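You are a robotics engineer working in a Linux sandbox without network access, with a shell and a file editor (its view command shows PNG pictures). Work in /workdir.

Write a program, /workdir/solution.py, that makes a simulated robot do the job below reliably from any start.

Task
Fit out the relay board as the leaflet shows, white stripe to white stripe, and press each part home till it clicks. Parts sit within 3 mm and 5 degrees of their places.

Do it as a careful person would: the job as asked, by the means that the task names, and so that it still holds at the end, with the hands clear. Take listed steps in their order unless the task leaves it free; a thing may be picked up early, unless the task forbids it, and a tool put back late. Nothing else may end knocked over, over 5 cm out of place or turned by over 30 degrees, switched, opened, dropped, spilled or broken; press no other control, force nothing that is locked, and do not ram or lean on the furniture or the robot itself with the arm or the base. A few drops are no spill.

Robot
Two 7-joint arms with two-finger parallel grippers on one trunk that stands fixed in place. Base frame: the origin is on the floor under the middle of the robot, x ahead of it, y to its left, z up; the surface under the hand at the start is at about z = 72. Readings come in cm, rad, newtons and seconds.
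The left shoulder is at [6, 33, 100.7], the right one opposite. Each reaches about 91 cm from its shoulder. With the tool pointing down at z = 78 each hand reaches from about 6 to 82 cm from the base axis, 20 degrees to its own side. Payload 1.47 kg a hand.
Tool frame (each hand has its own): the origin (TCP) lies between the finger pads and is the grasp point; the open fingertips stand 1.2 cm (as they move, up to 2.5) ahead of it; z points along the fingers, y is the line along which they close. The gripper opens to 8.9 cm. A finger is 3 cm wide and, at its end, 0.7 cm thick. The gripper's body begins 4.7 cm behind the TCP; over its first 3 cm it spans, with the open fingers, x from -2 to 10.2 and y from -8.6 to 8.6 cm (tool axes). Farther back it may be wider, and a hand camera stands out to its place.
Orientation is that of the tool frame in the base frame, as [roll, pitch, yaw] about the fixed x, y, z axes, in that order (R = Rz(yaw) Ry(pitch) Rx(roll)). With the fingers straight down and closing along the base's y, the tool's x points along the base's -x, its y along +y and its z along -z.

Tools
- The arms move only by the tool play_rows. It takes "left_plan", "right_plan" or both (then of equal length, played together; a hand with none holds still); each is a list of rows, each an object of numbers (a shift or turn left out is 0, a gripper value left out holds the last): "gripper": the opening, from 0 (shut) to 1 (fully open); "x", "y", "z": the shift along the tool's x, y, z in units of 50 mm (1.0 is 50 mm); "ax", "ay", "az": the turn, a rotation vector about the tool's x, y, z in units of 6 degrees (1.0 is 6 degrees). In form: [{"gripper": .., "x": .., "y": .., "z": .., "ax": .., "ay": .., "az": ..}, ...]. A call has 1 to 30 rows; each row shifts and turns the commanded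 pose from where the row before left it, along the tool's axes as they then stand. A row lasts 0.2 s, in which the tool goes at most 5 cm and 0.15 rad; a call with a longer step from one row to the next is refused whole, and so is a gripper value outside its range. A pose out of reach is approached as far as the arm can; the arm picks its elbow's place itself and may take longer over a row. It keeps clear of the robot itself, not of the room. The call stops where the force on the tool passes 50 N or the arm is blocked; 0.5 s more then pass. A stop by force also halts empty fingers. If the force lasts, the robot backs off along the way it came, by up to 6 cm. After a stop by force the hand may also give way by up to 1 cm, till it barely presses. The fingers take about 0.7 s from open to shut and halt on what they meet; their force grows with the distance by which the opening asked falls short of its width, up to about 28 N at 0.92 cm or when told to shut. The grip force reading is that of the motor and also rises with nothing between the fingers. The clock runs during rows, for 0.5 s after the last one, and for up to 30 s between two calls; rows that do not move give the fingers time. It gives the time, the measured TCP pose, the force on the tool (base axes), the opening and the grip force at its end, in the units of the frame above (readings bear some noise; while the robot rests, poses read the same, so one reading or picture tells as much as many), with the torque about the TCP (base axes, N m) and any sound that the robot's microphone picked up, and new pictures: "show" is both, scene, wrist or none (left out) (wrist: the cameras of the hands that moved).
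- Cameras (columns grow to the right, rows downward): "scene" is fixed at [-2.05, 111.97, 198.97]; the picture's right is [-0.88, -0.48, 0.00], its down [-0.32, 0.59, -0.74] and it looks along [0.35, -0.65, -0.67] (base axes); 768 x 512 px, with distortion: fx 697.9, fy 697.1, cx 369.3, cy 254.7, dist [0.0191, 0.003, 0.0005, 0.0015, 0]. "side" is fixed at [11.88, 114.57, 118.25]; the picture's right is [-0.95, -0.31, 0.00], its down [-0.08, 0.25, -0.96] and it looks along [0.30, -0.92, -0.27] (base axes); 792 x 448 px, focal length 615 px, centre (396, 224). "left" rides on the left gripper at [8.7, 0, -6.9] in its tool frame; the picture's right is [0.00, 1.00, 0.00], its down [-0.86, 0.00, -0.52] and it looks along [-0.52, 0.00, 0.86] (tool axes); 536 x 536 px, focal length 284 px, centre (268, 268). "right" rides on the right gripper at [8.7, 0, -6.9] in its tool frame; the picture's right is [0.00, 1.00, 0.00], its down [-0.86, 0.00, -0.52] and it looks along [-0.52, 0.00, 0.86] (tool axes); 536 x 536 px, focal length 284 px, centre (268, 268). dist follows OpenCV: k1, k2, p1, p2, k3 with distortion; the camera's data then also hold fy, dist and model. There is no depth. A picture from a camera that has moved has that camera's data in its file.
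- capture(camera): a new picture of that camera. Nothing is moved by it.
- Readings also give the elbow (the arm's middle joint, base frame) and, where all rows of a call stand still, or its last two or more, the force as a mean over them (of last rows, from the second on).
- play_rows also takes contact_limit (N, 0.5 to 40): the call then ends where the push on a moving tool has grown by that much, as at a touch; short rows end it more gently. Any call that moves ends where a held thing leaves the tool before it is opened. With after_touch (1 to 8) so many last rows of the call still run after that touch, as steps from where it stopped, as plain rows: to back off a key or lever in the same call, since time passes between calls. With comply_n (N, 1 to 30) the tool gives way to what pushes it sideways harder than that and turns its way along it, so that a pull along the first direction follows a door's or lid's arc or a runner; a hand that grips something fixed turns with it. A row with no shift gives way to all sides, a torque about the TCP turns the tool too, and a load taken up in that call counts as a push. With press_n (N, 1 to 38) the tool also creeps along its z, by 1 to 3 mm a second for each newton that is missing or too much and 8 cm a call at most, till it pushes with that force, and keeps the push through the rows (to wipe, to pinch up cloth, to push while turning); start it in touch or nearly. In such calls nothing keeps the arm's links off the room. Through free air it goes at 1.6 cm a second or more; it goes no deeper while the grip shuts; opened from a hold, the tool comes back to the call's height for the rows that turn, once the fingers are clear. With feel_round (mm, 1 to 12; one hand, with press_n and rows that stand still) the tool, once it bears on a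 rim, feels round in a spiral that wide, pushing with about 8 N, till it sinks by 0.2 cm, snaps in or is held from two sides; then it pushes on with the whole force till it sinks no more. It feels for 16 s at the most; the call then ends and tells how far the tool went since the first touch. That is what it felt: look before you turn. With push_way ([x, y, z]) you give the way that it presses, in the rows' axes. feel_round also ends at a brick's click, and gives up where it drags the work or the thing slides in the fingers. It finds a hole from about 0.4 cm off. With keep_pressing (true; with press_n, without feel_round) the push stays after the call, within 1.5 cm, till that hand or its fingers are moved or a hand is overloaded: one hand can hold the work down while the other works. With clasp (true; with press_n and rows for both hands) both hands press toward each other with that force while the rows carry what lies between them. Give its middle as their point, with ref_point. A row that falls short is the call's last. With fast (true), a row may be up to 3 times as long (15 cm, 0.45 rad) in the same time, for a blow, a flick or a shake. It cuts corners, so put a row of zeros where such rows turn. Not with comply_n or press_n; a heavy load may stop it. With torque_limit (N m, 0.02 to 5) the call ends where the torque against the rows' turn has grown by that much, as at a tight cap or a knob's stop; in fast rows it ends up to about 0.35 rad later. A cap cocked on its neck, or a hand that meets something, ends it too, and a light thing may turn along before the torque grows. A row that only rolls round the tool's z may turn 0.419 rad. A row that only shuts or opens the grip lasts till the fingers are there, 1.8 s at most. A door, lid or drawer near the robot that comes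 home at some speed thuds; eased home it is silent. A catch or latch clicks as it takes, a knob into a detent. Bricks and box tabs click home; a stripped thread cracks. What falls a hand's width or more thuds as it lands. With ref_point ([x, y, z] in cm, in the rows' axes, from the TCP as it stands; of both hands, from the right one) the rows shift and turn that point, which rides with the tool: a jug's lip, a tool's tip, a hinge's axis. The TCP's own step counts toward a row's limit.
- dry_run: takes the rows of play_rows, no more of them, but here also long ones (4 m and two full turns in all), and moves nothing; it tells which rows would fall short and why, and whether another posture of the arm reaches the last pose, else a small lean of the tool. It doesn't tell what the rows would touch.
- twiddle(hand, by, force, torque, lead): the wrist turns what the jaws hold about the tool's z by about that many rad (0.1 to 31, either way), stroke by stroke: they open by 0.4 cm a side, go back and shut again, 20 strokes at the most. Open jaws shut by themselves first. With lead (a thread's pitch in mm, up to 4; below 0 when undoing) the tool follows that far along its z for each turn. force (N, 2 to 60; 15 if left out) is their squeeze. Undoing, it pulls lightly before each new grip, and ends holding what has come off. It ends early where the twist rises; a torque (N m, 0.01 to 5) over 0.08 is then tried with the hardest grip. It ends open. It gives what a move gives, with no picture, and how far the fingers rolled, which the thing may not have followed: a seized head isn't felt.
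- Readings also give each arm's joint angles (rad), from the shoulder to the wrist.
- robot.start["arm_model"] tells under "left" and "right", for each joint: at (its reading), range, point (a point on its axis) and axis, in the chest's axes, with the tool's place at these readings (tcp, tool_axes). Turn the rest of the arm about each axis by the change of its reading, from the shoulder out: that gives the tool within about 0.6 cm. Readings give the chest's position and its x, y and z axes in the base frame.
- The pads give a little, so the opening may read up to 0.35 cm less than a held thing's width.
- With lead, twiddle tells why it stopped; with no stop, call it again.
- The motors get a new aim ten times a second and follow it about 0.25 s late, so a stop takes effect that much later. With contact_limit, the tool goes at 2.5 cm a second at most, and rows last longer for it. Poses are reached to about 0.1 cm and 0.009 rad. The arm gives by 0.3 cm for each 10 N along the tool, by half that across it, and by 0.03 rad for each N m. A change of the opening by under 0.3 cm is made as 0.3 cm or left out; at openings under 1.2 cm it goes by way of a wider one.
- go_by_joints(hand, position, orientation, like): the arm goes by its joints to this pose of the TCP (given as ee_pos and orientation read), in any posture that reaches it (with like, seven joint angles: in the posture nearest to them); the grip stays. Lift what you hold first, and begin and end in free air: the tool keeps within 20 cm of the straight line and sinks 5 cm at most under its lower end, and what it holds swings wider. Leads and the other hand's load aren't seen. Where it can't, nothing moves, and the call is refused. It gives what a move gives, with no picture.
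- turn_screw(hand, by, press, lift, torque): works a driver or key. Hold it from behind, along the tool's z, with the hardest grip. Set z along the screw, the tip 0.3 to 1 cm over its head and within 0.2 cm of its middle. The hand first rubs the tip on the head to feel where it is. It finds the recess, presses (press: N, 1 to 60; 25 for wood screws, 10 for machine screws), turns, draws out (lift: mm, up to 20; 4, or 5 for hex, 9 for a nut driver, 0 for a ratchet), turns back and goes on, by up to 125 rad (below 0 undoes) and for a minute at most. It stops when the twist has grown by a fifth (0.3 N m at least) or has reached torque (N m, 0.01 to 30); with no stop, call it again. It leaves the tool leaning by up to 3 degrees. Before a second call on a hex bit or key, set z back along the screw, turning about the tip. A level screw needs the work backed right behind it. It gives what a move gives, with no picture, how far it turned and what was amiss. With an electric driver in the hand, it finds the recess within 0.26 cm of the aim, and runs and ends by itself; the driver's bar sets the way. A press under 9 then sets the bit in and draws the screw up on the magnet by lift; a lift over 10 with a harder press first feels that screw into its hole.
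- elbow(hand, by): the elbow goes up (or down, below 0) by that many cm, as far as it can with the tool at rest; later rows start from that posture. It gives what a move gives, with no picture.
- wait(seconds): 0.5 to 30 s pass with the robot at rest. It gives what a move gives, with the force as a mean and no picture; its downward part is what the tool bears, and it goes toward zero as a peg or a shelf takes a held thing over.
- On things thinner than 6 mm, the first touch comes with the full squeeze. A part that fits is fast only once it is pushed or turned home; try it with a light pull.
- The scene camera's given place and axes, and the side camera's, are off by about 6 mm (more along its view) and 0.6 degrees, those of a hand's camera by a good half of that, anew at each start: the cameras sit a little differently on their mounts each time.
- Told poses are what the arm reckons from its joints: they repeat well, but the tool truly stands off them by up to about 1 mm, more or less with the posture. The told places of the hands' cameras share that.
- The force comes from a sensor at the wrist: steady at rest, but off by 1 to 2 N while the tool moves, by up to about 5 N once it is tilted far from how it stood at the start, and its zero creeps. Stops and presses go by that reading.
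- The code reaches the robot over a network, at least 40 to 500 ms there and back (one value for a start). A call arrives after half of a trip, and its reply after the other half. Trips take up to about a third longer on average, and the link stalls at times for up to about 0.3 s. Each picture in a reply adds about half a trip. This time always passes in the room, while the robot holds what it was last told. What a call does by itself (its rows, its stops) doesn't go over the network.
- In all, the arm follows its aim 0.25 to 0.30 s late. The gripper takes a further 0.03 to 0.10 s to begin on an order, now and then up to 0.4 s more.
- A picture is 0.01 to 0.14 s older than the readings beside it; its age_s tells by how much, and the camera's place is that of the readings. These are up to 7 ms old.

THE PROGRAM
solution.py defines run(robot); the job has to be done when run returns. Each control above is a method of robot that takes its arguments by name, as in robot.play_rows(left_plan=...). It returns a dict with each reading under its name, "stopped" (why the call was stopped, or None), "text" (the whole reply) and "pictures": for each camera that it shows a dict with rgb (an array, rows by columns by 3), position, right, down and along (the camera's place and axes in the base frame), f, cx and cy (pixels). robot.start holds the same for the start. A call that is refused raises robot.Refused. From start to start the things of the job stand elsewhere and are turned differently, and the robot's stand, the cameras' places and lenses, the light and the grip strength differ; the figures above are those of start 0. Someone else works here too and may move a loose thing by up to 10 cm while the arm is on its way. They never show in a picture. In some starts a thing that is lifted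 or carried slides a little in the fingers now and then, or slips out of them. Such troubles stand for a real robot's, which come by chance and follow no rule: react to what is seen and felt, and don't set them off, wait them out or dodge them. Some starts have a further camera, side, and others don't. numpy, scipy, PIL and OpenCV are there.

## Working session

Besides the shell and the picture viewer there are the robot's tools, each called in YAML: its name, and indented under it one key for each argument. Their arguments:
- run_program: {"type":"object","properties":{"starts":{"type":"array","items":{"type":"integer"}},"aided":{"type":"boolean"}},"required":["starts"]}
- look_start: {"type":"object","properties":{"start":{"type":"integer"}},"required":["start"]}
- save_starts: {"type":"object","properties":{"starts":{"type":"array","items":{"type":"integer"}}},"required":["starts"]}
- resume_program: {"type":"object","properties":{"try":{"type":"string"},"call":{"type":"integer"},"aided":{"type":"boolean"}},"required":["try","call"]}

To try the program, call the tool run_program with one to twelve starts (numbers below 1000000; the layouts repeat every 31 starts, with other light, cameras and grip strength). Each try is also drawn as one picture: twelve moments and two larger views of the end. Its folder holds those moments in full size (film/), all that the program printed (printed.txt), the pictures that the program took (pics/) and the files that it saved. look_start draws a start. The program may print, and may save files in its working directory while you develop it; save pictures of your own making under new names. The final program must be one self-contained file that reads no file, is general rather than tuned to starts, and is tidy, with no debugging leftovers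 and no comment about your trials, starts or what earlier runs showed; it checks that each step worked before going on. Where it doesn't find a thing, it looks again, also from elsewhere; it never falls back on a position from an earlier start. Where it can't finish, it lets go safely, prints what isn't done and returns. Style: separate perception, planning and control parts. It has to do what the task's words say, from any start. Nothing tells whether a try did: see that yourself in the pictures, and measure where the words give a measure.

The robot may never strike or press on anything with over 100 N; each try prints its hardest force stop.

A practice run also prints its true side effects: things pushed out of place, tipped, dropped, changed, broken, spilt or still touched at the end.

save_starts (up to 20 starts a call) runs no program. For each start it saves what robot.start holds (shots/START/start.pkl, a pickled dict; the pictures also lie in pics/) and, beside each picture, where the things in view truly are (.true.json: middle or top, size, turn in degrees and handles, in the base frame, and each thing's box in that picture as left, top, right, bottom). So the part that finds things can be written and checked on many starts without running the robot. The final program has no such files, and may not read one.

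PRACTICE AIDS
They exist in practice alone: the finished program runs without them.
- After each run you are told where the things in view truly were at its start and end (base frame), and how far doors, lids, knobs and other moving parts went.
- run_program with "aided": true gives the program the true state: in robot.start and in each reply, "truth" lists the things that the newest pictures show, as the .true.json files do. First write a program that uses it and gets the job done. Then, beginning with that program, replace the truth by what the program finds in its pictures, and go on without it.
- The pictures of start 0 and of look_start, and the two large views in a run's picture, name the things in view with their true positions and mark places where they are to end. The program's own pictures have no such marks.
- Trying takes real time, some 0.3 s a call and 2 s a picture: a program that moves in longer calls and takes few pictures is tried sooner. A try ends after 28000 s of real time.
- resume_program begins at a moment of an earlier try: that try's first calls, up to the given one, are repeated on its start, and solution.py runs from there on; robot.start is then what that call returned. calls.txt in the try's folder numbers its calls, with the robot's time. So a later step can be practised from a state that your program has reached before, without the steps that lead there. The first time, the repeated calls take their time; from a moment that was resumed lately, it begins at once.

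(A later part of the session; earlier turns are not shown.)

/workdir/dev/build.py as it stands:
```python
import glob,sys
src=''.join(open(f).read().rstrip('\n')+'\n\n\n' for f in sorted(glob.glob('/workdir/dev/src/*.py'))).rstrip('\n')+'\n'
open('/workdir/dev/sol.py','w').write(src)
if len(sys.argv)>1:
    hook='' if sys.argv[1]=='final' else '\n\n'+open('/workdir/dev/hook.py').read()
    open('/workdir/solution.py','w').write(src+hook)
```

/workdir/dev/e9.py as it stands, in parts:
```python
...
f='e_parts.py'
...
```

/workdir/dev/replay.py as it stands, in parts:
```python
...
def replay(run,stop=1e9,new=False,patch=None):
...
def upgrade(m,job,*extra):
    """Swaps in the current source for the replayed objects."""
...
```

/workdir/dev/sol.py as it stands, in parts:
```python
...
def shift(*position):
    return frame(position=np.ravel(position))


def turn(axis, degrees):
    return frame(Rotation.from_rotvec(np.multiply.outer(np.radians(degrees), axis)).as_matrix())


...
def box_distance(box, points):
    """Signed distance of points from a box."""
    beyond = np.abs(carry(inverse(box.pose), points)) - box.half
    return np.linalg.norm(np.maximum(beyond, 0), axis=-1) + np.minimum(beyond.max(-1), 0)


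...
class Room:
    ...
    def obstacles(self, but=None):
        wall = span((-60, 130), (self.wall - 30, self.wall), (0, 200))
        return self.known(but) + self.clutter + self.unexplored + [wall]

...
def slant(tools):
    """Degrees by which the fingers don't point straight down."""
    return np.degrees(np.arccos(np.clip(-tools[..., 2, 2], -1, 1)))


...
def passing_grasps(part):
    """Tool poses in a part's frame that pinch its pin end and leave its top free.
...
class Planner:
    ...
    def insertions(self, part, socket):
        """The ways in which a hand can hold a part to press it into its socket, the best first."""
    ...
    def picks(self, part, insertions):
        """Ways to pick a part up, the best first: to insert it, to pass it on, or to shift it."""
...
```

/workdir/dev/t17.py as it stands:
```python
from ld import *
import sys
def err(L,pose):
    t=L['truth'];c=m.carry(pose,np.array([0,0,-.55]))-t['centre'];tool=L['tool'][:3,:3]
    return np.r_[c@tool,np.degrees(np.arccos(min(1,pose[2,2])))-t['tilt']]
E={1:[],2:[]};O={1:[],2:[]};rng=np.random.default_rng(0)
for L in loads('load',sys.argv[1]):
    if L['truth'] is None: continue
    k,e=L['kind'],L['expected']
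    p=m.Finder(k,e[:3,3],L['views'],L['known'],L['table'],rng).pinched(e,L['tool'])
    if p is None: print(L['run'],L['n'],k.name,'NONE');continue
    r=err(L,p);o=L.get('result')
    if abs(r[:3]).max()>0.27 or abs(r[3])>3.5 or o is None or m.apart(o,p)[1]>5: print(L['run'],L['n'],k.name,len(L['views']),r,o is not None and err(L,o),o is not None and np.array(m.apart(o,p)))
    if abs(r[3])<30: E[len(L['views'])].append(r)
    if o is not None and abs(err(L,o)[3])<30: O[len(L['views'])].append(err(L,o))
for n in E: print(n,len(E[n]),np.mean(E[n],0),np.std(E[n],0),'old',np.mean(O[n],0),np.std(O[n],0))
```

```bash
cd /workdir/dev; cat src/j_job.py
```

```text
# ======================================================================================
# Control: the job
# ======================================================================================

ATTEMPTS = 12
HOVER = BLADE_LENGTH + 0.7
# Looks of the left hand, mirrored for the right: the place from the board's middle, the camera's
# side and its distance.
BOARD_LOOKS = [((0, 3, 0), 180, 26), ((0, 3, 0), 90, 22), ((-3, 4, 0), 15, 21),
               ((-2, 4, 0), -90, 24)]
TABLE_LOOKS = [((-22, 22, -2), -150, 36), ((0, 30, -2), -140, 36), ((2, 22, -2), 140, 34),
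               ((-20, 3, -2), 90, 30)]
CLOSE_LOOKS = [((x, y, -2), yaw, 24)
               for x, y in ((-24, 8), (-20, 30), (0, 34), (12, 20), (-2, 18), (4, 5))
               for yaw in (140, -140)]


class Job:
    """The steps of the job; each checks its result and raises Setback if that is amiss."""

    def __init__(self, robot):
        self.rig = Rig(robot)
        self.hands = list(self.rig.hands.values())
        self.room = Room(np.random.default_rng(0))
        self.planner = Planner(self.room, self.rig.hands)
        # Till the wall on the right has been seen, the arm keeps within the room that it has now.
        right = self.rig.hands["right"]
        self.room.wall = (right.arm.balls(right.joints)[:, 1] - BALLS[:, 4]).min() - 0.3
        self.other, self.last_seen, self.searches = self.planner.other, None, 0
        self.start_views = [self.rig.picture(hand, robot.start) for hand in self.hands]

    # ---------------------------------------------------------------- getting about

    def go(self, hand, goal):
        """Takes a hand to a goal through free air; False if there is no way."""
        for _ in range(6):
            postures = goal and self.planner.route(hand, goal)
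            if not postures:
                return False
            tools = [hand.arm.tool(posture) for posture in postures[:-1]] + [goal.tool]
            if all(self.rig.swing(hand, tool, posture) for tool, posture in zip(tools, postures)):
                return True
        return False

    def park(self, hand):
        """Takes a hand out of the way, if there is room for that."""
        rest = self.planner.rests[hand]
        if apart(hand.tool, rest.tool)[0] > 1 and not self.go(hand, rest):
            if hand.tool[2, 3] < rest.tool[2, 3]:
                self.rig.slide(hand, raised(hand.aim, 6), contact_limit=10)
            self.go(hand, self.planner.reach(hand, rest.tool[None]))

    def leave(self, hand):
        """Draws a hand straight back from the work."""
        way_out, hand.way_out = hand.way_out, None
        if way_out is not None:
            self.rig.slide(hand, way_out)

    def check_load(self, hand):
        if hand.empty:
            raise Setback(f"the {hand.load.part.kind.name} slipped out of the {hand.name} hand")

    # ---------------------------------------------------------------- looking

    def look(self, hand, target, distance, yaw, earlier=()):
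        """A list with a view of a place, or an empty one if the hand can't get one."""
        self.park(self.other(hand))
        self.rig.open(hand, FULL_OPEN)
        for goal in first(4, self.planner.looks(hand, target, distance, yaw, earlier)):
            if self.go(hand, goal):
                return [self.rig.picture(hand)]
        return []

    def look_round(self, hand, looks, turned=0):
        side, views = hand.arm.side, []
        for place, yaw, distance in looks:
            target = self.room.board[:3, 3] + np.multiply(place, [1, side, 1])
            views += self.look(hand, target, distance, side * yaw + turned)
        return views

    def seek_board(self):
        left, right = self.hands
        for hand, x, y, yaw in ((left, 60, -3, 170), (left, 56, 12, -150), (right, 58, -18, 160),
                                (right, 55, 0, -150), (left, 50, 25, 150)):
            for view in self.look(hand, np.array([x, y, self.room.table]), 38, yaw):
                board = find_board(view, self.room.rng)
                if board is not None:
                    return shift(board[:3, 3]) @ turn(Z, np.degrees(untwist(board)[5])), view
        raise Setback("the board is nowhere to be seen")

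    def survey(self):
        """Finds the board, sets the cameras right by it and maps the table."""
        room = self.room
        board, overview = self.seek_board()
        room.set_board(board)
        room.map_table(self.start_views + [overview])
        near, far = [overview], []
        for hand in self.hands:
            near += self.look_round(hand, BOARD_LOOKS)
            room.set_board(calibrate(near + far, room.board, room.rng))
            room.map_table([view for view in near if view.hand == hand.name])
            for look in TABLE_LOOKS:
                views = self.look_round(hand, [look])
                room.map_table(views)
                far += views
        room.set_board(calibrate(near + far, room.board, room.rng))
        room.find_fixtures(far + [overview])
        room.map_table([])
        room.find_parts(near + far)

    def search(self, kind, near):
        """Looks for a missing part, first round the place where it last was."""
        room, views = self.room, []
        if near is not None:
            place = np.array([*near[:2], room.table + 1])
            hand = self.nearer(place)
            for yaw in (180, 90 * hand.arm.side, 0):
                views += self.look(hand, place, 30, yaw, views)
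                if len(views) > 1 and self.review(kind, views):
                    return
        for looks in (TABLE_LOOKS + BOARD_LOOKS[:2], CLOSE_LOOKS):
            self.searches += 1
            for hand in self.hands:
                views += self.look_round(hand, looks, 50 * (self.searches % 3 - 1))
                if self.review(kind, views):
                    return
        raise Lost(f"the {kind.name} is nowhere to be seen")

    def review(self, kind, views):
        self.room.check_parts(views, self.room.parts)
        self.room.find_parts(views)
        return self.room.loose(kind)

    def nearer(self, place):
        return min(self.hands, key=lambda hand: np.linalg.norm(place - hand.arm.shoulder))

    def inspect(self, part, hand):
        """Two close views of a part, by which it and its neighbours are refitted."""
        room, views = self.room, []
        heading = np.degrees(np.arctan2(part.pose[1, 2], part.pose[0, 2]))
        heading += (0, 35, -35)[(room.strikes(part.pose) + part.failures // 2) % 3]
        for turned in (50, -50):
            views += self.look(hand, part.place, 18, heading + turned, views)
        if len(views) < 2:
            hand = self.other(hand)
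            for turned in (50, -50):
                views += self.look(hand, part.place, 20, heading + turned, views)
        room.check_parts(views, [part], afresh=part)
        room.check_parts(views, room.around(part.place, 9, part))
        if part not in room.parts:
            room.find_parts(views)
            raise Setback(f"the {part.kind.name} isn't where it was")
        return views

    def sight_load(self, hand, views):
        """Measures anew how a part sits in a hand."""
        self.check_load(hand)
        (part, grasp), expected = hand.load, hand.load_pose
        finder = self.room.finder(part.kind, expected[:3, 3], views, part)
        pose = finder.pinched(expected, hand.tool)
        if pose is None:
            raise Setback(f"the {part.kind.name} can't be made out in the hand")
        hand.take(part, grasp, pose)

    # ---------------------------------------------------------------- handling

    def pick(self, part, insertions):
        """Picks a part up; returns the plan by which it did."""
        guess = next(self.planner.picks(part, insertions), None)
        views = self.inspect(part, guess.hand if guess else self.nearer(part.place))
        for plan in first(6, self.planner.picks(part, insertions)):
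            self.park(self.other(plan.hand))
            self.rig.open(plan.hand, plan.grasp.opening)
            if self.go(plan.hand, plan.goal):
                break
        else:
            raise Blocked(f"there is no way to take the {part.kind.name}", part, part.place)
        hand, grasp, known = plan.hand, plan.grasp, self.room.known(part)
        view = self.rig.picture(hand)
        fit = fit_part(part.kind, part.pose, [view], known, (4, 2.5, 1.5), [0.1] * 3 + [0.02] * 3)
        if fit.support < 0.35 or apart(fit.pose, part.pose)[0] > 0.4:
            self.room.parts.remove(part)
            raise Setback(f"the {part.kind.name} has moved")
        part.pose = fit_part(part.kind, fit.pose, [view] + views, known, (2, 1.5)).pose
        tool = part.pose @ grasp.pose
        tool = raised(tool, max(0, 0.13 - clearance(tool[None], hand_boxes(grasp.width),
                                                    [self.room.slab(0)])[0]))
        hand.way_out = back_off(tool, APPROACH)
        if self.rig.slide(hand, back_off(tool, APPROACH - 1.5), tool, step=1.0, contact_limit=6):
            if apart(hand.tool, tool)[0] > 0.3:
                raise Setback(f"the fingers met something on their way to the {part.kind.name}")
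            self.rig.slide(hand, back_off(hand.tool, 0.15))
        self.rig.grip(hand, 0)
        squarely = plan.purpose != "shift"
        if hand.empty or squarely and not hand.grips(grasp):
            self.rig.grip(hand, max(grasp.opening, hand.width + 0.6))
            raise Setback(f"the fingers missed the {part.kind.name}")
        hand.take(part, grasp, settled(part.kind, part.pose, hand.tool) if squarely else part.pose)
        if self.rig.slide(hand, raised(tool, 1.5), step=0.5, contact_limit=12) and not hand.empty:
            self.release(hand, "loose")
            raise Setback(f"the {part.kind.name} is caught on something")
        hand.way_out = raised(tool, LIFT)
        self.leave(hand)
        self.check_load(hand)
        return plan

    def set_down(self, hand):
        """Lays the held part on a free spot of the table, or else on what is right below."""
        self.park(self.other(hand))
        part = hand.load.part
        for goal in first(6, self.planner.set_downs(hand, part, hand.load.grasp)):
            if self.go(hand, goal):
                break
        self.check_load(hand)
        hand.way_out = hand.aim
        height = carry(hand.load_pose, part.kind.corners)[:, 2].min() - self.room.table
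        self.rig.slide(hand, raised(hand.aim, -height - 0.2), step=0.6, contact_limit=4)
        self.release(hand, "loose")
        self.leave(hand)

    def release(self, hand, state):
        part = hand.load.part
        part.pose, part.state, hand.load = hand.load_pose, state, None
        self.rig.grip(hand, hand.width + 2 * RELEASE)

    def present(self, giver, insertions):
        """Brings both hands to a hand-over; returns its plan."""
        taker, (part, grasp) = self.other(giver), giver.load
        for plan in first(8, self.planner.passes(giver, part.kind, grasp, insertions)):
            if apart(giver.tool, plan.giving.tool)[0] > 0.2:
                self.park(taker)
                if not self.go(giver, plan.giving):
                    continue
            self.check_load(giver)
            self.rig.open(taker, FULL_OPEN)
            if self.go(taker, plan.taking):
                return plan
        raise Setback(f"there is no way to pass the {part.kind.name} on")

    def pass_on(self, giver, insertions):
        """Passes the held part to the other hand, which takes it by its top."""
        taker, part = self.other(giver), giver.load.part
        for _ in range(3):
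            plan = self.present(giver, insertions)
            self.sight_load(giver, [self.rig.picture(taker), self.rig.picture(giver)])
            grasp, _ = taking_grasp(part.kind, giver.load.grasp, plan.insertion)
            if grasp and apart(giver.load_pose @ grasp.pose, taker.tool)[1] < 22:
                break
        else:
            raise Setback(f"the {part.kind.name} sits badly for passing on")
        pose = giver.load_pose
        tool = pose @ grasp.pose
        taker.way_out = back_off(tool, APPROACH)
        self.rig.grip(taker, grasp.opening)
        if self.rig.slide(taker, back_off(tool, APPROACH - 1.5), tool, step=1.0, contact_limit=6):
            raise Setback(f"the fingers met something on their way to the {part.kind.name}")
        self.rig.grip(taker, 0)
        if not taker.grips(grasp):
            self.rig.grip(taker, max(grasp.opening, taker.width + 0.6))
            raise Setback(f"the fingers missed the {part.kind.name}")
        taker.take(part, grasp, settled(part.kind, pose, taker.tool))
        taker.way_out, giver.way_out = None, back_off(giver.aim, APPROACH)
        self.release(giver, "held")
        self.leave(giver)
        self.check_load(taker)
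        return taker

    def line_up(self, hand, socket):
        """Hovers over the socket and returns the part's seat as this hand's camera sees it."""
        kind = hand.load.part.kind
        seat = self.room.seat(kind, socket)
        hover = raised(seat @ hand.load.grasp.pose, HOVER)
        if self.rig.slide(hand, hover, step=1.5, contact_limit=6):
            raise Setback(f"something is in the way above {socket}")
        view = self.rig.picture(hand)
        self.sight_load(hand, [view])
        cover = self.room.known()[len(BOARD):] + placed(hand.load_pose, kind.boxes)
        fit = fit_board(view, self.room.board, (5, 3, 2, 1.5), cover)
        if fit.support < 0.4:
            return seat
        middle = np.r_[SOCKETS[socket], 0]
        mouth, seen = carry(self.room.board, middle), carry(fit.pose, middle)
        return shift(view.at_depth(seen, mouth) - mouth) @ seat

    def insert(self, hand, socket):
        """Sets the held part's blades into the socket and presses it home."""
        part, grasp = hand.load
        self.park(self.other(hand))
        tools = raised(self.room.seat(part.kind, socket) @ grasp.pose, WAY_IN)
        if not self.go(hand, self.planner.reach(hand, tools)):
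            raise Setback(f"there is no way to {socket}")
        self.check_load(hand)
        hand.way_out, self.rig.clicked = tools[0], False
        for _ in range(4):
            seat = self.line_up(hand, socket)
            tool = seat @ hand.load.grasp.pose
            gap = clearance(tool[None], hand_boxes(hand.width + 2 * RELEASE), self.room.obstacles())
            if apart(tool, tools[2])[1] > 20 or gap < 0.1:
                raise Setback(f"the {part.kind.name} sits badly in the hand")
            self.rig.slide(hand, raised(tool, HOVER - 0.2))
            self.rig.slide(hand, raised(tool, -0.3), step=0.2, contact_limit=3.5)
            self.check_load(hand)
            if not self.rig.clicked:
                self.rig.press(hand, 24, feel_round=3.5)
            entered = hand.tool[2, 3] - tool[2, 3] < 0.65 * BLADE_LENGTH
            if entered and not self.rig.clicked:
                self.rig.press(hand, 32, comply_n=2)
            if entered or self.rig.clicked:
                break
            self.rig.slide(hand, raised(hand.tool, 0.8))
        else:
            raise Setback(f"the {part.kind.name} doesn't go into {socket}")
        hand.way_out = raised(hand.tool, APPROACH)
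        self.release(hand, "loose")
        self.leave(hand)
        if not self.rig.clicked:
            raise Setback(f"the {part.kind.name} didn't click into {socket}")
        if not self.room.looks_home(part, socket, [self.rig.picture(hand)]):
            raise Setback(f"the {part.kind.name} doesn't look home in {socket}")
        self.room.note_seated(part, socket)

    def press_top(self, part, socket, insertion):
        """Presses a part that stands in its socket home with the shut fingertips."""
        hand, kind, part.pressed = insertion.hand, part.kind, True
        tool = self.room.seat(kind, socket) @ shift(0, 0, kind.top) @ turn(Z, insertion.roll) @ DOWN
        tools = raised(tool, fingertip(0) + np.array([APPROACH, 2, 0]))
        self.park(self.other(hand))
        self.rig.open(hand, 0)
        if not self.go(hand, self.planner.reach(hand, tools)):
            raise Setback(f"there is no way to {socket}")
        hand.way_out, self.rig.clicked = tools[0], False
        self.rig.slide(hand, tools[1], raised(tools[2], -0.4), step=0.3, contact_limit=4)
        for force in (22, 32):
            if not self.rig.clicked:
                self.rig.press(hand, force, comply_n=2)
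        proud = hand.tool[2, 3] - tools[2, 2, 3]
        self.leave(hand)
        if not self.rig.clicked and abs(proud) > 0.2:
            raise Setback(f"the {kind.name} doesn't go home in {socket}")
        self.room.note_seated(part, socket)

    # ---------------------------------------------------------------- the whole

    def recover(self):
        """Gets both hands clear and empty."""
        for hand in self.hands:
            hand.refusals.clear()
            self.last_seen = hand.tool[:3, 3] if hand.load else self.last_seen
            self.leave(hand)
        for hand in self.hands:
            if hand.load and hand.empty:
                self.room.parts.remove(hand.load.part)
                hand.load = None
            if hand.load:
                self.set_down(hand)

    def make_room(self, part, place):
        """Shifts the loose part that lies nearest to a place, other than the given one."""
        others = self.room.around(place, 8, part)
        if others:
            other = min(others, key=lambda each: np.linalg.norm(each.place - place) + each.failures)
            other.failures += 1
            self.set_down(self.pick(other, []).hand)

    def attempt(self, kind, socket):
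        """One go at getting a part into a socket; False if it has only been laid elsewhere."""
        room = self.room
        if not room.loose(kind):
            self.search(kind, self.last_seen)
        part = min(room.loose(kind),
                   key=lambda each: (not room.stands_in(each, socket), each.failures))
        self.last_seen, part.failures = part.place, part.failures + 1
        insertions, seat = self.planner.insertions(part, socket), room.seat(kind, socket)
        above = raised(seat, np.array([1.2, 3]))
        if not insertions or clearance(above, kind.hull, room.obstacles(part)).min() < 0.3:
            raise Blocked(f"something lies in the way at {socket}", part, seat[:3, 3])
        if room.stands_in(part, socket) and not part.pressed:
            self.inspect(part, insertions[0].hand)
            if room.stands_in(part, socket):
                self.press_top(part, socket, insertions[0])
                return True
        plan = self.pick(part, insertions)
        if plan.purpose == "shift":
            part.failures -= 1
            self.set_down(plan.hand)
            return False
        hand = plan.hand if plan.purpose == "insert" else self.pass_on(plan.hand, insertions)
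        self.insert(hand, socket)
        return True

    def fit(self, kind, socket):
        """Gets a part of this kind into a socket, in several attempts if need be."""
        self.last_seen, blocked = None, None
        for _ in range(ATTEMPTS):
            try:
                self.recover()
                if blocked:
                    self.make_room(blocked.part, blocked.place)
                blocked = None
                if self.attempt(kind, socket):
                    return
            except Exception as trouble:
                print(f"{socket}: {trouble}")
                blocked = trouble if isinstance(trouble, Blocked) else None
                if isinstance(trouble, Lost):
                    return

    def check_board(self):
        """Looks the board over; a part that doesn't look home counts as loose again."""
        room = self.room
        self.recover()
        views = [view for hand in self.hands for view in self.look_round(hand, BOARD_LOOKS[::2])]
        for socket, part in list(room.seated.items()):
            chosen = best_views(views, part.place, room.known(part), 3)
            if chosen and not room.looks_home(part, socket, chosen):
                print(f"{socket}: the {part.kind.name} doesn't look home")
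                room.seated.pop(socket).state = "loose"

    def fit_rest(self):
        """Fits, in the leaflet's order, the parts that aren't yet home."""
        for name, socket in LEAFLET_ORDER:
            if socket not in self.room.seated:
                self.fit(KINDS[name], socket)

    def finish(self):
        """Lays down what the hands still hold and takes them out of the way."""
        self.recover()
        for hand in self.hands:
            self.park(hand)


def persist(step):
    """Runs a step till it goes through, three times at most; False if it never does."""
    for _ in range(3):
        try:
            step()
            return True
        except Exception as trouble:
            print(trouble)
    return False


def run(robot):
    job = Job(robot)
    if persist(job.survey):
        for step in (job.fit_rest, job.check_board, job.fit_rest):
            persist(step)
    persist(job.finish)
    for name, socket in LEAFLET_ORDER:
        if socket not in job.room.seated:
            print(f"Not done: {name} into {socket}")
    if len(job.room.seated) == len(LEAFLET_ORDER):
        print("All parts are pressed home.")
```

```bash
sleep 200; cat /tmp/t17.txt; pgrep -f t17.py; cd /workdir/dev; cat ld.py | head -60; cat hook.py | head -120; ls; ls /workdir /workdir/runs 2>/dev/null | head -50
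```

```text
28902
28904
import pickle,glob,numpy as np,cv2,importlib
import sol as m
np.set_printoptions(precision=2,suppress=True,linewidth=200)
def loads(what='load',pat='*'):
    for f in sorted(glob.glob('/workdir/dev/loads/%s.pkl'%pat)):
        for L in pickle.load(open(f,'rb')):
            if L['what']!=what: continue
            vs=[]
            for d in L['views']:
                v=m.View.__new__(m.View);v.camera=m.Camera();v.camera.mount,v.camera.tint=d['mount'],d['tint']
                for k in 'hand raw tool told focal centre size'.split(): setattr(v,k,d[k])
                v.hands=[m.Box(*b) for b in d['hands']];vs.append(v)
            L['views']=vs;L['kind']=m.KINDS[L['kind']];L['known']=[m.Box(*b) for b in L['known']]
            yield L
def over(kind,pose,v,label,S=420,R=3.0,draw=True,centre=None):
    c=v.project(pose[:3,3] if centre is None else centre);r=R*v.focal/np.linalg.norm(v.eye-pose[:3,3]);k=S/(2*r)
    M=np.array([[k,0,S/2-k*c[0]],[0,k,S/2-k*c[1]]]);im=cv2.warpAffine(v.raw,M,(S,S),flags=cv2.INTER_CUBIC)
    im=(255*(im/255.)**.65).astype(np.uint8)
    if draw:
        o=m.visible_outline(kind,pose,v,[]);p=v.project(m.carry(pose,o[:,:3]))
        for u,sg in zip(p,o[:,6]):
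            u=((u-c)*k+S/2).round().astype(int)
            if (u>=0).all() and (u<S-1).all(): im[u[1]:u[1]+2,u[0]:u[0]+2]=(255,0,255) if sg else (255,255,0)
    cv2.putText(im,label,(2,14),0,0.5,(255,255,0),1);return im
def save(ims,n,f='/workdir/dev/a.png'):
    ims=ims+[ims[0]*0]*(-len(ims)%n);cv2.imwrite(f,np.vstack([np.hstack(ims[j:j+n]) for j in range(0,len(ims),n)])[...,::-1])
# ---- development hook (not part of the final program)
import pickle as _pickle, time as _time, traceback as _tb
np.set_printoptions(precision=2, suppress=True, linewidth=200)
_TN = {'red relay': 'red relay', 'blue relay': 'blue relay', 'terminal block': 'terminal block',
       'fuse': 'yellow fuse', 'capacitor': 'large capacitor'}


class _Dev:
    log = None; calls = []; t = 0; n = 0; truth = []; depth = 0; ims = []; labels = []; dumps = []


def _log(*a):
    _Dev.log.write('%3d %6.1f %s%s\n' % (_Dev.n, _Dev.t, '  ' * _Dev.depth, ' '.join(map(str, a)))); _Dev.log.flush()


def _err(kind, pose):
    T = [t for t in _Dev.truth if t['name'] == _TN[kind.name]]
    if not T: return 'no truth'
    c = carry(pose, np.array([0, 0, -0.55]))
    t = min(T, key=lambda t: np.linalg.norm(t['centre'] - c)); z = pose[:3, 2]
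    tilt = np.degrees(np.arccos(np.clip(z[2], -1, 1)))
    az = np.degrees(np.arctan2(z[1], z[0])) if tilt > 30 else np.degrees(np.arctan2(pose[1, 0], pose[0, 0]))
    return 'err %s dyaw %.0f tilt %.1f (true %s)' % (c - t['centre'], (t['yaw'] - az + 180) % 360 - 180, tilt, t['tilt'])


def _overlay(kind, pose, v, label):
    c = v.project(pose[:3, 3]); r = max(8, int(3.6 * v.focal / np.linalg.norm(v.eye - pose[:3, 3]))); k = 200 / (2 * r)
    M = np.array([[k, 0, 100 - k * c[0]], [0, k, 100 - k * c[1]]]); im = cv2.warpAffine(v.raw, M, (200, 200), flags=cv2.INTER_CUBIC)
    im = (255 * (im / 255.) ** 0.7).astype(np.uint8)
    o = kind.outline(carry(inverse(pose), v.eye)); p = v.project(carry(pose, o[:, :3]))
    for u, sg in zip(p, o[:, 6]):
        u = ((u - c) * k + 100).round().astype(int)
        if (u >= 0).all() and (u < 199).all(): im[u[1]:u[1] + 2, u[0]:u[0] + 2] = (255, 0, 255) if sg else (0, 255, 255)
    cv2.putText(im, label, (2, 14), 0, 0.45, (255, 255, 0), 1)
    _Dev.ims.append(im)


class _Spy:
    def __init__(self, robot):
        self.robot, self.start, self.Refused = robot, robot.start, robot.Refused
        _Dev.calls.append(('start', {}, dict(robot.start, pictures={c: dict(p, rgb=cv2.imencode('.png', p['rgb'])[1]) for c, p in robot.start['pictures'].items() if c in HANDS})))

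    def __getattr__(self, name):
        def call(**kw):
            try:
                r = getattr(self.robot, name)(**kw)
            except self.Refused as e:
                _Dev.calls.append((name, kw, str(e))); _log('REFUSED', name, str(e)[:300]); raise
            _Dev.n += 1; _Dev.t = r.get('t', _Dev.t)
            keep = dict(r)
            if r.get('pictures'):
                keep['pictures'] = {c: dict(p, rgb=cv2.imencode('.png', p['rgb'])[1]) for c, p in r['pictures'].items()}
                _Dev.truth = r.get('truth', [])
            _Dev.calls.append((name, kw, keep))
            if name != 'capture':
                h = kw.get('hand') or ('left' if 'left_plan' in kw else 'right')
                opts = {k: v for k, v in kw.items() if k in ('contact_limit', 'press_n', 'feel_round')}
                extra = [l for l in r['text'].split('\n') if re.search('heard|felt|sank|short|slid|touch', l)]
                if name == 'go_by_joints':
                    opts = 'dq %.2f' % np.abs(np.array(r[h + '_joint angles']) - kw['like']).max()
                _log('.', name[:4], h[0], np.array(r[h + '_ee_pos']), 'F', np.round(r[h + '_contact_force'], 0), 'w', r[h + '_width'], opts or '', (r['stopped'] or '')[:90], ' | '.join(extra)[:200])
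            return r
        return call


def _show(a):
    if isinstance(a, Hand): return a.name
    if isinstance(a, Part): return '%s@%s' % (a.kind.name, a.place)
    if isinstance(a, Kind): return a.name
    if isinstance(a, str): return a
    if isinstance(a, Pick): return 'Pick(%s %s slant %.0f spare %.2f)' % (a.hand.name, a.purpose, slant(a.goal.tool), a.grasp.opening - a.grasp.width)
    if isinstance(a, Pass): return 'Pass(roll %d lean %d)' % (a.insertion.roll, a.insertion.lean)
    return ''


def _trace(cls, name):
    f = getattr(cls, name)

    def g(self, *a, **k):
        _log('>', name, *map(_show, a)); _Dev.depth += 1; t0 = _time.process_time()
        try:
            r = f(self, *a, **k)
        except Setback as e:
            _Dev.depth -= 1; _log('< SETBACK', name, e.args[0]); raise
        except Exception:
            _Dev.depth -= 1; _log('< CRASH', _tb.format_exc()); print('CRASH', _tb.format_exc()[-400:]); raise
        _Dev.depth -= 1; _log('<', name, _show(r), 'cpu %.1f' % (_time.process_time() - t0)); return r
    setattr(cls, name, g)


for _n in 'attempt recover survey search inspect pick set_down present pass_on line_up insert confirm fit finish make_room check_board press_top'.split():
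    if hasattr(Job, _n): _trace(Job, _n)


def _sight(name):
    f = getattr(Finder, name)

    def g(self, x, *a, **k):
        s = f(self, x, *a, **k)
        _log('  %s %s %dv' % (name, self.kind.name, len(self.views)), s.pose[:3, 3], 'sup %.2f merit %.2f' % (s.support, s.merit), s.convincing, _err(self.kind, s.pose))
        for v in self.views[:2]: _overlay(self.kind, s.pose, v, '%d %s %.2f' % (_Dev.n, name, s.support))
        return s
    setattr(Finder, name, g)


_sight('near'); _sight('anyhow')
_sight_load = Job.sight_load


def _sl(self, hand, views, *a, **k):
    before = hand.load_pose; r = _sight_load(self, hand, views, *a, **k)
    d = untwist(inverse(before) @ hand.load_pose)
    _log('  load moved', d[:3], np.degrees(d[3:]), _err(hand.load.part.kind, hand.load_pose))
    _overlay(hand.load.part.kind, hand.load_pose, views[0], '%d load' % _Dev.n); return r


Job.sight_load = _sl
_line_up = Job.line_up


__pycache__
a.png
b.png
base.py
board0.pkl
build.py
cal.pkl
chaos.py
col.pkl
e1.py
e10.py
e11.py
e12.py
e13.py
e14.py
e15.py
e16.py
e17.py
e18.py
e19.py
e2.py
e3.py
e4.py
e5.py
e6.py
e7.py
e8.py
e9.py
ed.py
exp.py
exp2.py
f1.pkl
f2.pkl
g1.txt
g2.txt
grab.py
hook.py
inst.pkl
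kin.py
kin0.py
lay.py
ld.py
leaf.py
lg.sh
loads
meas.py
measboard.py
measfing.py
measpart.py
measslot.py
off.py
ortho.py
pics.py
prof.py
r1.py
r2.py
replay.py
room.pkl
sb.sh
scene0.png
scene1.png
scene2.png
sheet.py
sol.py
src
src_021
src_026
src_e11
summ.py
t1.py
t10.py
t10b.py
t11.py
t12.py
t13.py
t14.py
t15.py
t16.py
t17.py
t18.py
t19.py
t2.py
t20.py
t21.py
t22.py
t23.py
t24.py
t25.py
t26.py
t27.py
t28.py
t29.py
t3.py
t30.py
t31.py
t32.py
t3b.py
t4.py
t5.py
t6.py
t7.py
t8.py
t9.py
v.py
w0.png
w1.png
/workdir:
dev
pics
runs
shots
solution.py
start0

/workdir/runs:
002_start1
004_start0
005_start0
006_start0
007_start0
008_start1
008_start10
008_start12
008_start15
008_start17
008_start2
008_start20
008_start21
008_start3
008_start6
008_start7
008_start9
009_start0
010_start0
011_start0
012_start0
013_start0
014_start0
015_start0
016_start1
016_start15
016_start2
016_start3
017_start1
017_start10
017_start3
017_start6
018_start4
018_start5
019_start11
019_start13
019_start19
019_start4
019_start8
019_start9
020_start14
```

```bash
cd /workdir/dev; cat t32.py; echo ----; cat t30.py | head -40; echo ----; cat replay.py; echo; cat t28.py | head -40; cat /tmp/t17.txt
```

```text
from ld import *
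rng=np.random.default_rng(0);ims=[]
for L in loads('inspect','027_start6202'):
    if L['n'] in (378,414,512,788):
        k=L['kind'];t=L['truth'];c=np.array(t['centre'])-[0,0,.55]
        F=m.Finder(k,c,L['views'],L['known'],L['table'],rng)
        S=[F.polish(m.shift(c)@m.turn(m.Z,t['yaw']+a)@m.turn(m.X,180)) for a in (90,-90)]
        s=max(S,key=m.merit);print(L['n'],t['centre'],[(round(x.support,2),round(x.merit,2)) for x in S],F.areas(s.pose[None]).ravel())
        ims+=[over(k,s.pose,v,'%d %.2f'%(L['n'],s.support),S=250) for v in L['views'][:2]]
save(ims,4)
----
from ld import *
rng=np.random.default_rng(0);rows=[]
for L in loads('inspect'):
    k=L['kind'];p=L.get('result');t=L['truth']
    if p is None or t is None or len(L['views'])<2: continue
    err=np.linalg.norm(m.carry(p,np.array([0,0,-.55]))-t['centre']);tilt=np.degrees(np.arccos(p[2,2]))
    if err>2.5: continue
    sunk=L['table']-m.carry(p,k.corners)[:,2].min()
    F=m.Finder(k,p[:3,3],L['views'],L['known'],L['table'],rng);_,lead=m.find_stripe(k,p,F.evidences)
    w=0
    if len(k.stripe):
        pts=m.carry(p,k.stripe[:,:3]);n=k.stripe[:,3:]@p[:3,:3].T
        w=sum((e.read(pts)[1]*np.clip(4*(m.unit(e.view.eye-pts)*n).sum(-1)-.8,0,1)).mean() for e in F.evidences)
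    ok=abs(tilt-t['tilt'])<20 and err<.5
    rows.append((ok,sunk,w,lead))
    if (not ok and 'start6202' not in L['run']) or (not ok and L['n']<480) or ok and (sunk>.3 or (w>.5 and lead<.3) or t['tilt']>135): print(L['run'],L['n'],k.name,'ok' if ok else 'BAD','tilt %.0f true %d err %.2f sunk %.2f w %.2f lead %.2f'%(tilt,t['tilt'],err,sunk,w,lead))
print(len(rows))
----
"""replay(run, stop): re-executes a run's program on its recorded replies; returns (module, frames)."""
import pickle,sys,types,os,glob,cv2,numpy as np
class Stop(BaseException): pass
RUN=[None]
def start_of(C):
    import json
    st=dict(C[0][2])
    if 'pictures' in st: st['pictures']={c:dict(p,rgb=cv2.imdecode(p['rgb'],1)) for c,p in st['pictures'].items()}
    else: st['pictures']=pickle.load(open('/workdir/shots/%s/start.pkl'%RUN[0].split('start')[1],'rb'))['pictures']
    return st
class Fake:
    class Refused(Exception): pass
    def __init__(s,C,stop): s.C=C;s.i=1;s.n=0;s.stop=stop;s.start=start_of(C)
    def __getattr__(s,name):
        def call(**kw):
            if s.n>=s.stop or s.i>=len(s.C): raise Stop
            n,k,r=s.C[s.i];s.i+=1
            if n!=name: print('DIVERGED at',s.n,n,name);raise Stop
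            if isinstance(r,str): raise s.Refused(r)
            s.n+=1
            if r.get('pictures'): r=dict(r,pictures={c:dict(p,rgb=cv2.imdecode(p['rgb'],1)) for c,p in r['pictures'].items()})
            return r
        return call
def replay(run,stop=1e9,new=False,patch=None):
    d='/workdir/runs/'+run;RUN[0]=run
    C=pickle.load(open(d+'/calls.pkl','rb'))
    src=open('/workdir/dev/sol.py').read()+open('/workdir/dev/hook.py').read() if new else open(d+'/solution.py').read()
    m=types.ModuleType('m');sys.modules['m']=m;exec(compile(src,'m','exec'),m.__dict__)
    if patch: patch(m)
    os.makedirs('/tmp/rp',exist_ok=True);cwd=os.getcwd();os.chdir('/tmp/rp');frames={}
    try: m.run(Fake(C,stop),False)
    except Stop:
        tb=sys.exc_info()[2]
        while tb: frames[tb.tb_frame.f_code.co_name]=dict(tb.tb_frame.f_locals);tb=tb.tb_next
    os.chdir(cwd)
    return m,frames
def upgrade(m,job,*extra):
    """Swaps in the current source for the replayed objects."""
    import subprocess;subprocess.run([sys.executable,'/workdir/dev/build.py'])
    old=m.KINDS;dev=m._Dev
    exec(compile(open('/workdir/dev/sol.py').read(),'m','exec'),m.__dict__)
    for o in (job,job.room,job.planner,job.rig,*job.hands,*[h.arm for h in job.hands],*job.room.parts,*extra): o.__class__=getattr(m,type(o).__name__)
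    for p in job.room.parts: p.kind=m.KINDS[p.kind.name]
    job.other=job.planner.other

from replay import *
import numpy as np
np.set_printoptions(precision=1,suppress=True,linewidth=200)
for run in sys.argv[1:]:
    out=[]
    def patch(m):
        f=m.Room.looks_home
        def g(self,part,socket,views):
            r=f(self,part,socket,views);seat=self.seat(part.kind,socket)
            out.append('%.1f%s'%(self.finder(part.kind,seat[:3,3],views,part).score(seat[None])[0],'' if r else '!'));return r
        m.Room.looks_home=g
    replay(run,1000,new=True,patch=patch);print(run,*out)
```

```bash
cd /workdir/dev; ls /workdir/runs | tail -16; cat > t33.py <<'E'
from replay import *
import numpy as np,time
np.set_printoptions(precision=1,suppress=True,linewidth=200)
m,fr=replay(sys.argv[1],int(sys.argv[2]))
job=fr['run'].get('job') or [f['self'] for f in fr.values() if 'self' in f and type(f['self']).__name__=='Job'][0]
upgrade(m,job)
room=job.room;print([(p.kind.name,p.state,p.place) for p in room.parts])
for h in job.hands:
    g=job.planner.rests[h];h.tool=g.tool;h.joints=g.joints;h.load=None
rng=np.random.default_rng(1)
for name,socket in (('terminal block','24 V IN'),('fuse','FUSE'),('blue relay','COIL 3'),('capacitor','4700 uF')):
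    part=[p for p in room.parts if p.kind.name==name][0];keep=part.pose;part.state='loose'
    for k in range(6):
        for _ in range(100):
            xy=rng.uniform([38,-25],[56,25])
            if min(m.box_distance(b,np.r_[xy,room.table+1]) for b in room.obstacles(part))>4: break
        yaw=rng.uniform(0,360)
        part.pose=m.shift(*xy,room.table+part.kind.top)@m.turn(m.Z,yaw)@m.turn(m.X,180)
        t=time.time();ins=job.planner.insertions(part,socket)
        p=next(job.planner.picks(part,ins),None)
        print(name,xy,round(yaw),p and (p.purpose,p.hand.name,round(float(m.slant(p.goal.tool)))),'%.1fs'%(time.time()-t),len(m.passing_grasps(part)),flush=True)
    part.pose=keep
E
cat /tmp/t17.txt; pgrep -f t17.py
```

```text
025_start3112
025_start3114
026_start31007
026_start31008
026_start31012
026_start31015
026_start31016
026_start31017
026_start31019
026_start31020
027_start6202
027_start6209
027_start6210
027_start6213
027_start6222
027_start6224
28902
28904
```

```bash
cd /workdir/dev; grep -n "< survey" /workdir/runs/026_start31007/*.txt /workdir/runs/026_start31007/*.log 2>/dev/null| head; timeout 400 python t33.py 026_start31007 60; cat /tmp/t17.txt; pgrep -f t17.py
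```

```text
/workdir/runs/026_start31007/log.txt:28: 36   76.5 < survey  cpu 29.9
[('red relay', 'held', array([45.03, -0.07, 81.98])), ('blue relay', 'loose', array([52.28, -9.5 , 73.66])), ('blue relay', 'loose', array([49.49, 14.96, 73.3 ])), ('blue relay', 'loose', array([ 60.35, -30.85,  73.76])), ('terminal block', 'loose', array([69.56, 16.06, 72.67])), ('fuse', 'loose', array([53.09, -3.72, 72.75])), ('capacitor', 'loose', array([ 43.15, -21.63,  73.31]))]
terminal block [47.21 22.52] 52 ('pass', 'left', 60) 0.6s 130
terminal block [45.37  2.48] 10 ('pass', 'right', 60) 0.7s 130
terminal block [43.46 -2.33] 48 ('pass', 'left', 60) 0.6s 130
terminal block [ 45.26 -14.83] 94 ('pass', 'left', 60) 0.6s 130
terminal block [46.73 24.04] 346 ('pass', 'right', 60) 0.6s 130
terminal block [40.09  6.17] 280 ('pass', 'left', 60) 0.7s 130
fuse [38.71  1.43] 165 ('pass', 'left', 50) 0.6s 260
fuse [39.12  7.07] 307 ('pass', 'left', 50) 0.6s 260
fuse [40.66 15.98] 246 ('pass', 'left', 50) 0.5s 260
fuse [39.47 17.76] 310 ('pass', 'left', 50) 0.5s 260
fuse [41.87  6.97] 290 ('pass', 'left', 50) 0.6s 260
fuse [45.61  4.48] 9 ('pass', 'left', 50) 0.6s 260
blue relay [44.75 -9.16] 249 ('pass', 'left', 50) 0.7s 692
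blue relay [41.21 -5.19] 2 ('pass', 'left', 50) 0.7s 692
blue relay [42.72 -3.94] 38 ('pass', 'left', 50) 0.7s 692
blue relay [44.15  2.18] 71 ('pass', 'left', 50) 0.7s 692
blue relay [42.64 13.16] 251 ('pass', 'left', 50) 0.7s 692
blue relay [40.32 -6.19] 152 ('pass', 'left', 50) 0.8s 692
capacitor [46.07 -6.62] 40 ('pass', 'left', 50) 1.6s 900
capacitor [ 41.66 -10.81] 113 ('pass', 'left', 50) 1.3s 900
capacitor [43.63  3.83] 350 ('pass', 'left', 50) 1.3s 900
capacitor [ 47.01 -21.15] 176 ('pass', 'left', 50) 1.4s 900
capacitor [ 41.83 -18.37] 182 ('pass', 'left', 50) 1.3s 900
capacitor [40.68 23.25] 145 ('pass', 'left', 50) 1.5s 900
28902
28904
```

```bash
sleep 150; cat /tmp/t17.txt; pgrep -f t17.py; ls /workdir/dev/loads | wc -l
```

```text
28902
28904
39
```

```bash
sleep 100; cat /tmp/t17.txt; pgrep -f t17.py
```

```text
016_start2 238 fuse 1 [ 0.14  0.16 -0.   -0.56] [ 0.14  0.07 -0.05  3.52] [0.1 6.5]
019_start11 51 red relay 2 [-0.31 -0.07  0.16 -0.68] [-0.31 -0.07  0.15 -0.52] [0.01 0.15]
019_start13 162 blue relay 1 [ 0.16 -0.09 -0.03 -1.  ] [ 0.25 -0.09 -0.12  8.01] [0.08 9.02]
020_start14 132 blue relay 2 [-0.35 -0.    0.42 -1.6 ] [ 1.07  0.59 -0.29  6.22] [1.7  7.82]
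020_start14 137 blue relay 2 [ 0.07 -0.06  0.07  5.95] [0.28 0.03 0.06 1.34] [0.21 4.62]
020_start16 268 capacitor 2 [ 0.06 -0.02 -0.02  0.69] False False
020_start18 91 blue relay 2 [-0.27  0.04  0.11 -0.66] [-0.32  0.04  0.16 -1.16] [0.06 0.5 ]
020_start18 273 capacitor 2 [-0.01  0.04  0.    0.11] False False
021_start25 305 fuse 1 [-0.01  0.01 -0.07  2.93] [-0.13  0.04  0.05  0.09] [0.14 5.53]
021_start25 333 capacitor 2 [-0.12  0.03  0.07  1.04] [-0.03  0.16 -0.11 -5.47] [ 0.29 12.92]
022_start31 286 capacitor 2 [-0.13  0.03  0.03 -0.62] [-1.09  0.01  0.13 77.12] [  0.14 179.81]
022_start38 167 blue relay 2 [-0.3   0.03  0.16 -0.15] [-0.25  0.03  0.14 -0.46] [0.05 0.32]
022_start43 190 blue relay 1 [-0.31 -0.04  0.28  3.06] False False
027_start6202 324 terminal block 1 [   0.11   -0.09    1.16 -176.48] [   0.11   -0.09    1.16 -176.5 ] [0.01 0.02]
027_start6202 344 terminal block 1 [  -0.06   -0.09    1.13 -175.65] [  -0.06   -0.09    1.13 -175.65] [0. 0.]
027_start6202 364 terminal block 1 [  -0.01    0.1     1.1  -178.27] [  -0.01    0.1     1.1  -178.27] [0. 0.]
027_start6202 401 terminal block 1 [   0.03   -0.1     1.1  -177.63] [   0.03   -0.1     1.1  -177.63] [0. 0.]
027_start6202 438 terminal block 1 [  -0.12    0.09    1.1  -178.42] [  -0.12    0.09    1.1  -178.41] [0. 0.]
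027_start6202 459 terminal block 1 [   0.04   -0.11    1.13 -177.19] [   0.04   -0.11    1.13 -177.19] [0. 0.]
027_start6202 479 terminal block 1 [  -0.04   -0.1     1.15 -177.62] [  -0.04   -0.1     1.15 -177.62] [0. 0.]
027_start6202 499 terminal block 1 [  -0.09    0.25    1.13 -178.41] [  -0.09    0.25    1.13 -178.41] [0. 0.]
027_start6202 526 terminal block 1 [  -0.06   -0.11    1.22 -178.79] [  -0.06   -0.11    1.22 -178.79] [0. 0.]
027_start6202 659 terminal block 1 [  -0.06   -0.07    1.14 -179.44] [  -0.06   -0.07    1.14 -179.44] [0. 0.]
027_start6202 679 terminal block 1 [  -0.07   -0.07    1.23 -178.3 ] [  -0.07   -0.07    1.23 -178.3 ] [0. 0.]
027_start6202 699 terminal block 1 [  -0.04   -0.08    1.11 -177.16] [  -0.04   -0.08    1.11 -177.17] [0.   0.01]
027_start6202 719 terminal block 1 [-0.12 -0.08  0.07  0.36] [  -0.09   -0.11    1.15 -178.39] [  0.04 179.99]
027_start6202 739 terminal block 1 [  -0.04   -0.07    1.11 -177.53] [  -0.04   -0.07    1.11 -177.53] [0. 0.]
027_start6202 775 terminal block 1 [   0.02   -0.08    1.13 -177.45] [   0.02   -0.08    1.13 -177.45] [0. 0.]
027_start6202 811 terminal block 1 [  -0.05   -0.05    1.11 -176.08] [  -0.05   -0.05    1.11 -176.08] [0. 0.]
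027_start6202 847 terminal block 1 [   0.02    0.06    1.08 -179.83] [   0.02    0.06    1.08 -179.83] [0. 0.]
1 274 [0.02 0.01 0.01 0.38] [0.08 0.08 0.07 0.91] old [0.03 0.01 0.   0.47] [0.08 0.08 0.08 1.03]
2 321 [-0.03 -0.01  0.03  0.18] [0.09 0.05 0.07 0.85] old [-0.03 -0.01  0.02  0.17] [0.11 0.06 0.1  0.9 ]
```

```bash
cd /workdir/dev; python build.py dev; cat chaos.py >> /workdir/solution.py; awk 'length>100' sol.py | wc -l; tail -30 /workdir/solution.py; cat sb.sh; cat lg.sh; cat t29.py
```

```text
0
        _log(_tb.format_exc()); print('CRASH', _tb.format_exc()[-600:])
    finally:
        if save:
            _pickle.dump(_Dev.calls, open('calls.pkl', 'wb'))
        for i in range(0, len(_Dev.ims), 48):
            ims = _Dev.ims[i:i + 48]; ims += [ims[0] * 0] * (-len(ims) % 8)
            cv2.imwrite('fits%d.jpg' % (i // 48), np.vstack([np.hstack(ims[j:j + 8]) for j in range(0, len(ims), 8)])[..., ::-1])


_swing0 = Rig.swing
_CH = dict(n=0, rng=None, per={})


def _chaos(self, hand, tool, posture):
    if _CH['rng'] is None:
        _CH['rng'] = np.random.default_rng(int(abs(self.robot.start['left_ee_pos'][1]) * 1000))
    rng = _CH['rng']
    if hand.load and apart(hand.tool, tool)[0] > 3:
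        name = hand.load.part.kind.name
        over = tool[0, 3] > 55 and slant(tool) < 25
        if _CH['per'].get(name, 0) < 1 + (name == 'blue relay') and rng.random() < (0.75 if over else 0.15):
            q = hand.joints + rng.uniform(0.55 if over else 0.1, 1) * (posture - hand.joints)
            if _swing0(self, hand, hand.arm.tool(q), q):
                _CH['per'][name] = _CH['per'].get(name, 0) + 1
                self.grip(hand, hand.width + 1.2); self.play(hand, [{'z': 0.0}] * 2); self.grip(hand, 0)
                raise Setback('chaos drop at %s' % hand.tool[:3, 3].round())
    return _swing0(self, hand, tool, posture)


Rig.swing = _chaos
#!/bin/bash
grep "SETBACK\|REFUSED\|50 N\|looks_home.*False" ../runs/$1_start*/log.txt | sed 's/..\/runs\///; s/log.txt://; s/  */ /g' | awk '{k=$1 $2} k!=p{print} {p=k}' | cut -c1-150; python summ.py $1
#!/bin/bash
# lg.sh RUN FROM TO : compact log
awk -v a=$2 -v b=$3 '$1>=a && $1<=b' /workdir/runs/$1/log.txt | sed 's/  */ /g; s/stopped in row [0-9]* ([a-z]* hand)//; s/cpu [0-9.]*//; s/; the command.*//' | cut -c1-175
import pickle,glob,sys,numpy as np
for d in sorted(glob.glob('../runs/%s_*/calls.pkl'%sys.argv[1])):
    C=[c for c in pickle.load(open(d,'rb')) if not isinstance(c[2],str)][1:]
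    F=[(np.linalg.norm(r[h+'_contact_force']),i+1,n,k.get('press_n')) for i,(n,k,r) in enumerate(C) if n!='capture' for h in ('left','right')]
    free=[f for f in F if not f[3]]
    print(d[8:-10],'max %.0f @%d'%max(F)[:2],'| outside presses %.0f @%d %s'%max(free)[:3],'| thuds',sum('thud' in r['text'] for n,k,r in C),'clicks',sum(('click' in r['text'] or 'snap' in r['text']) and 'heard' in r['text'] for n,k,r in C))
```

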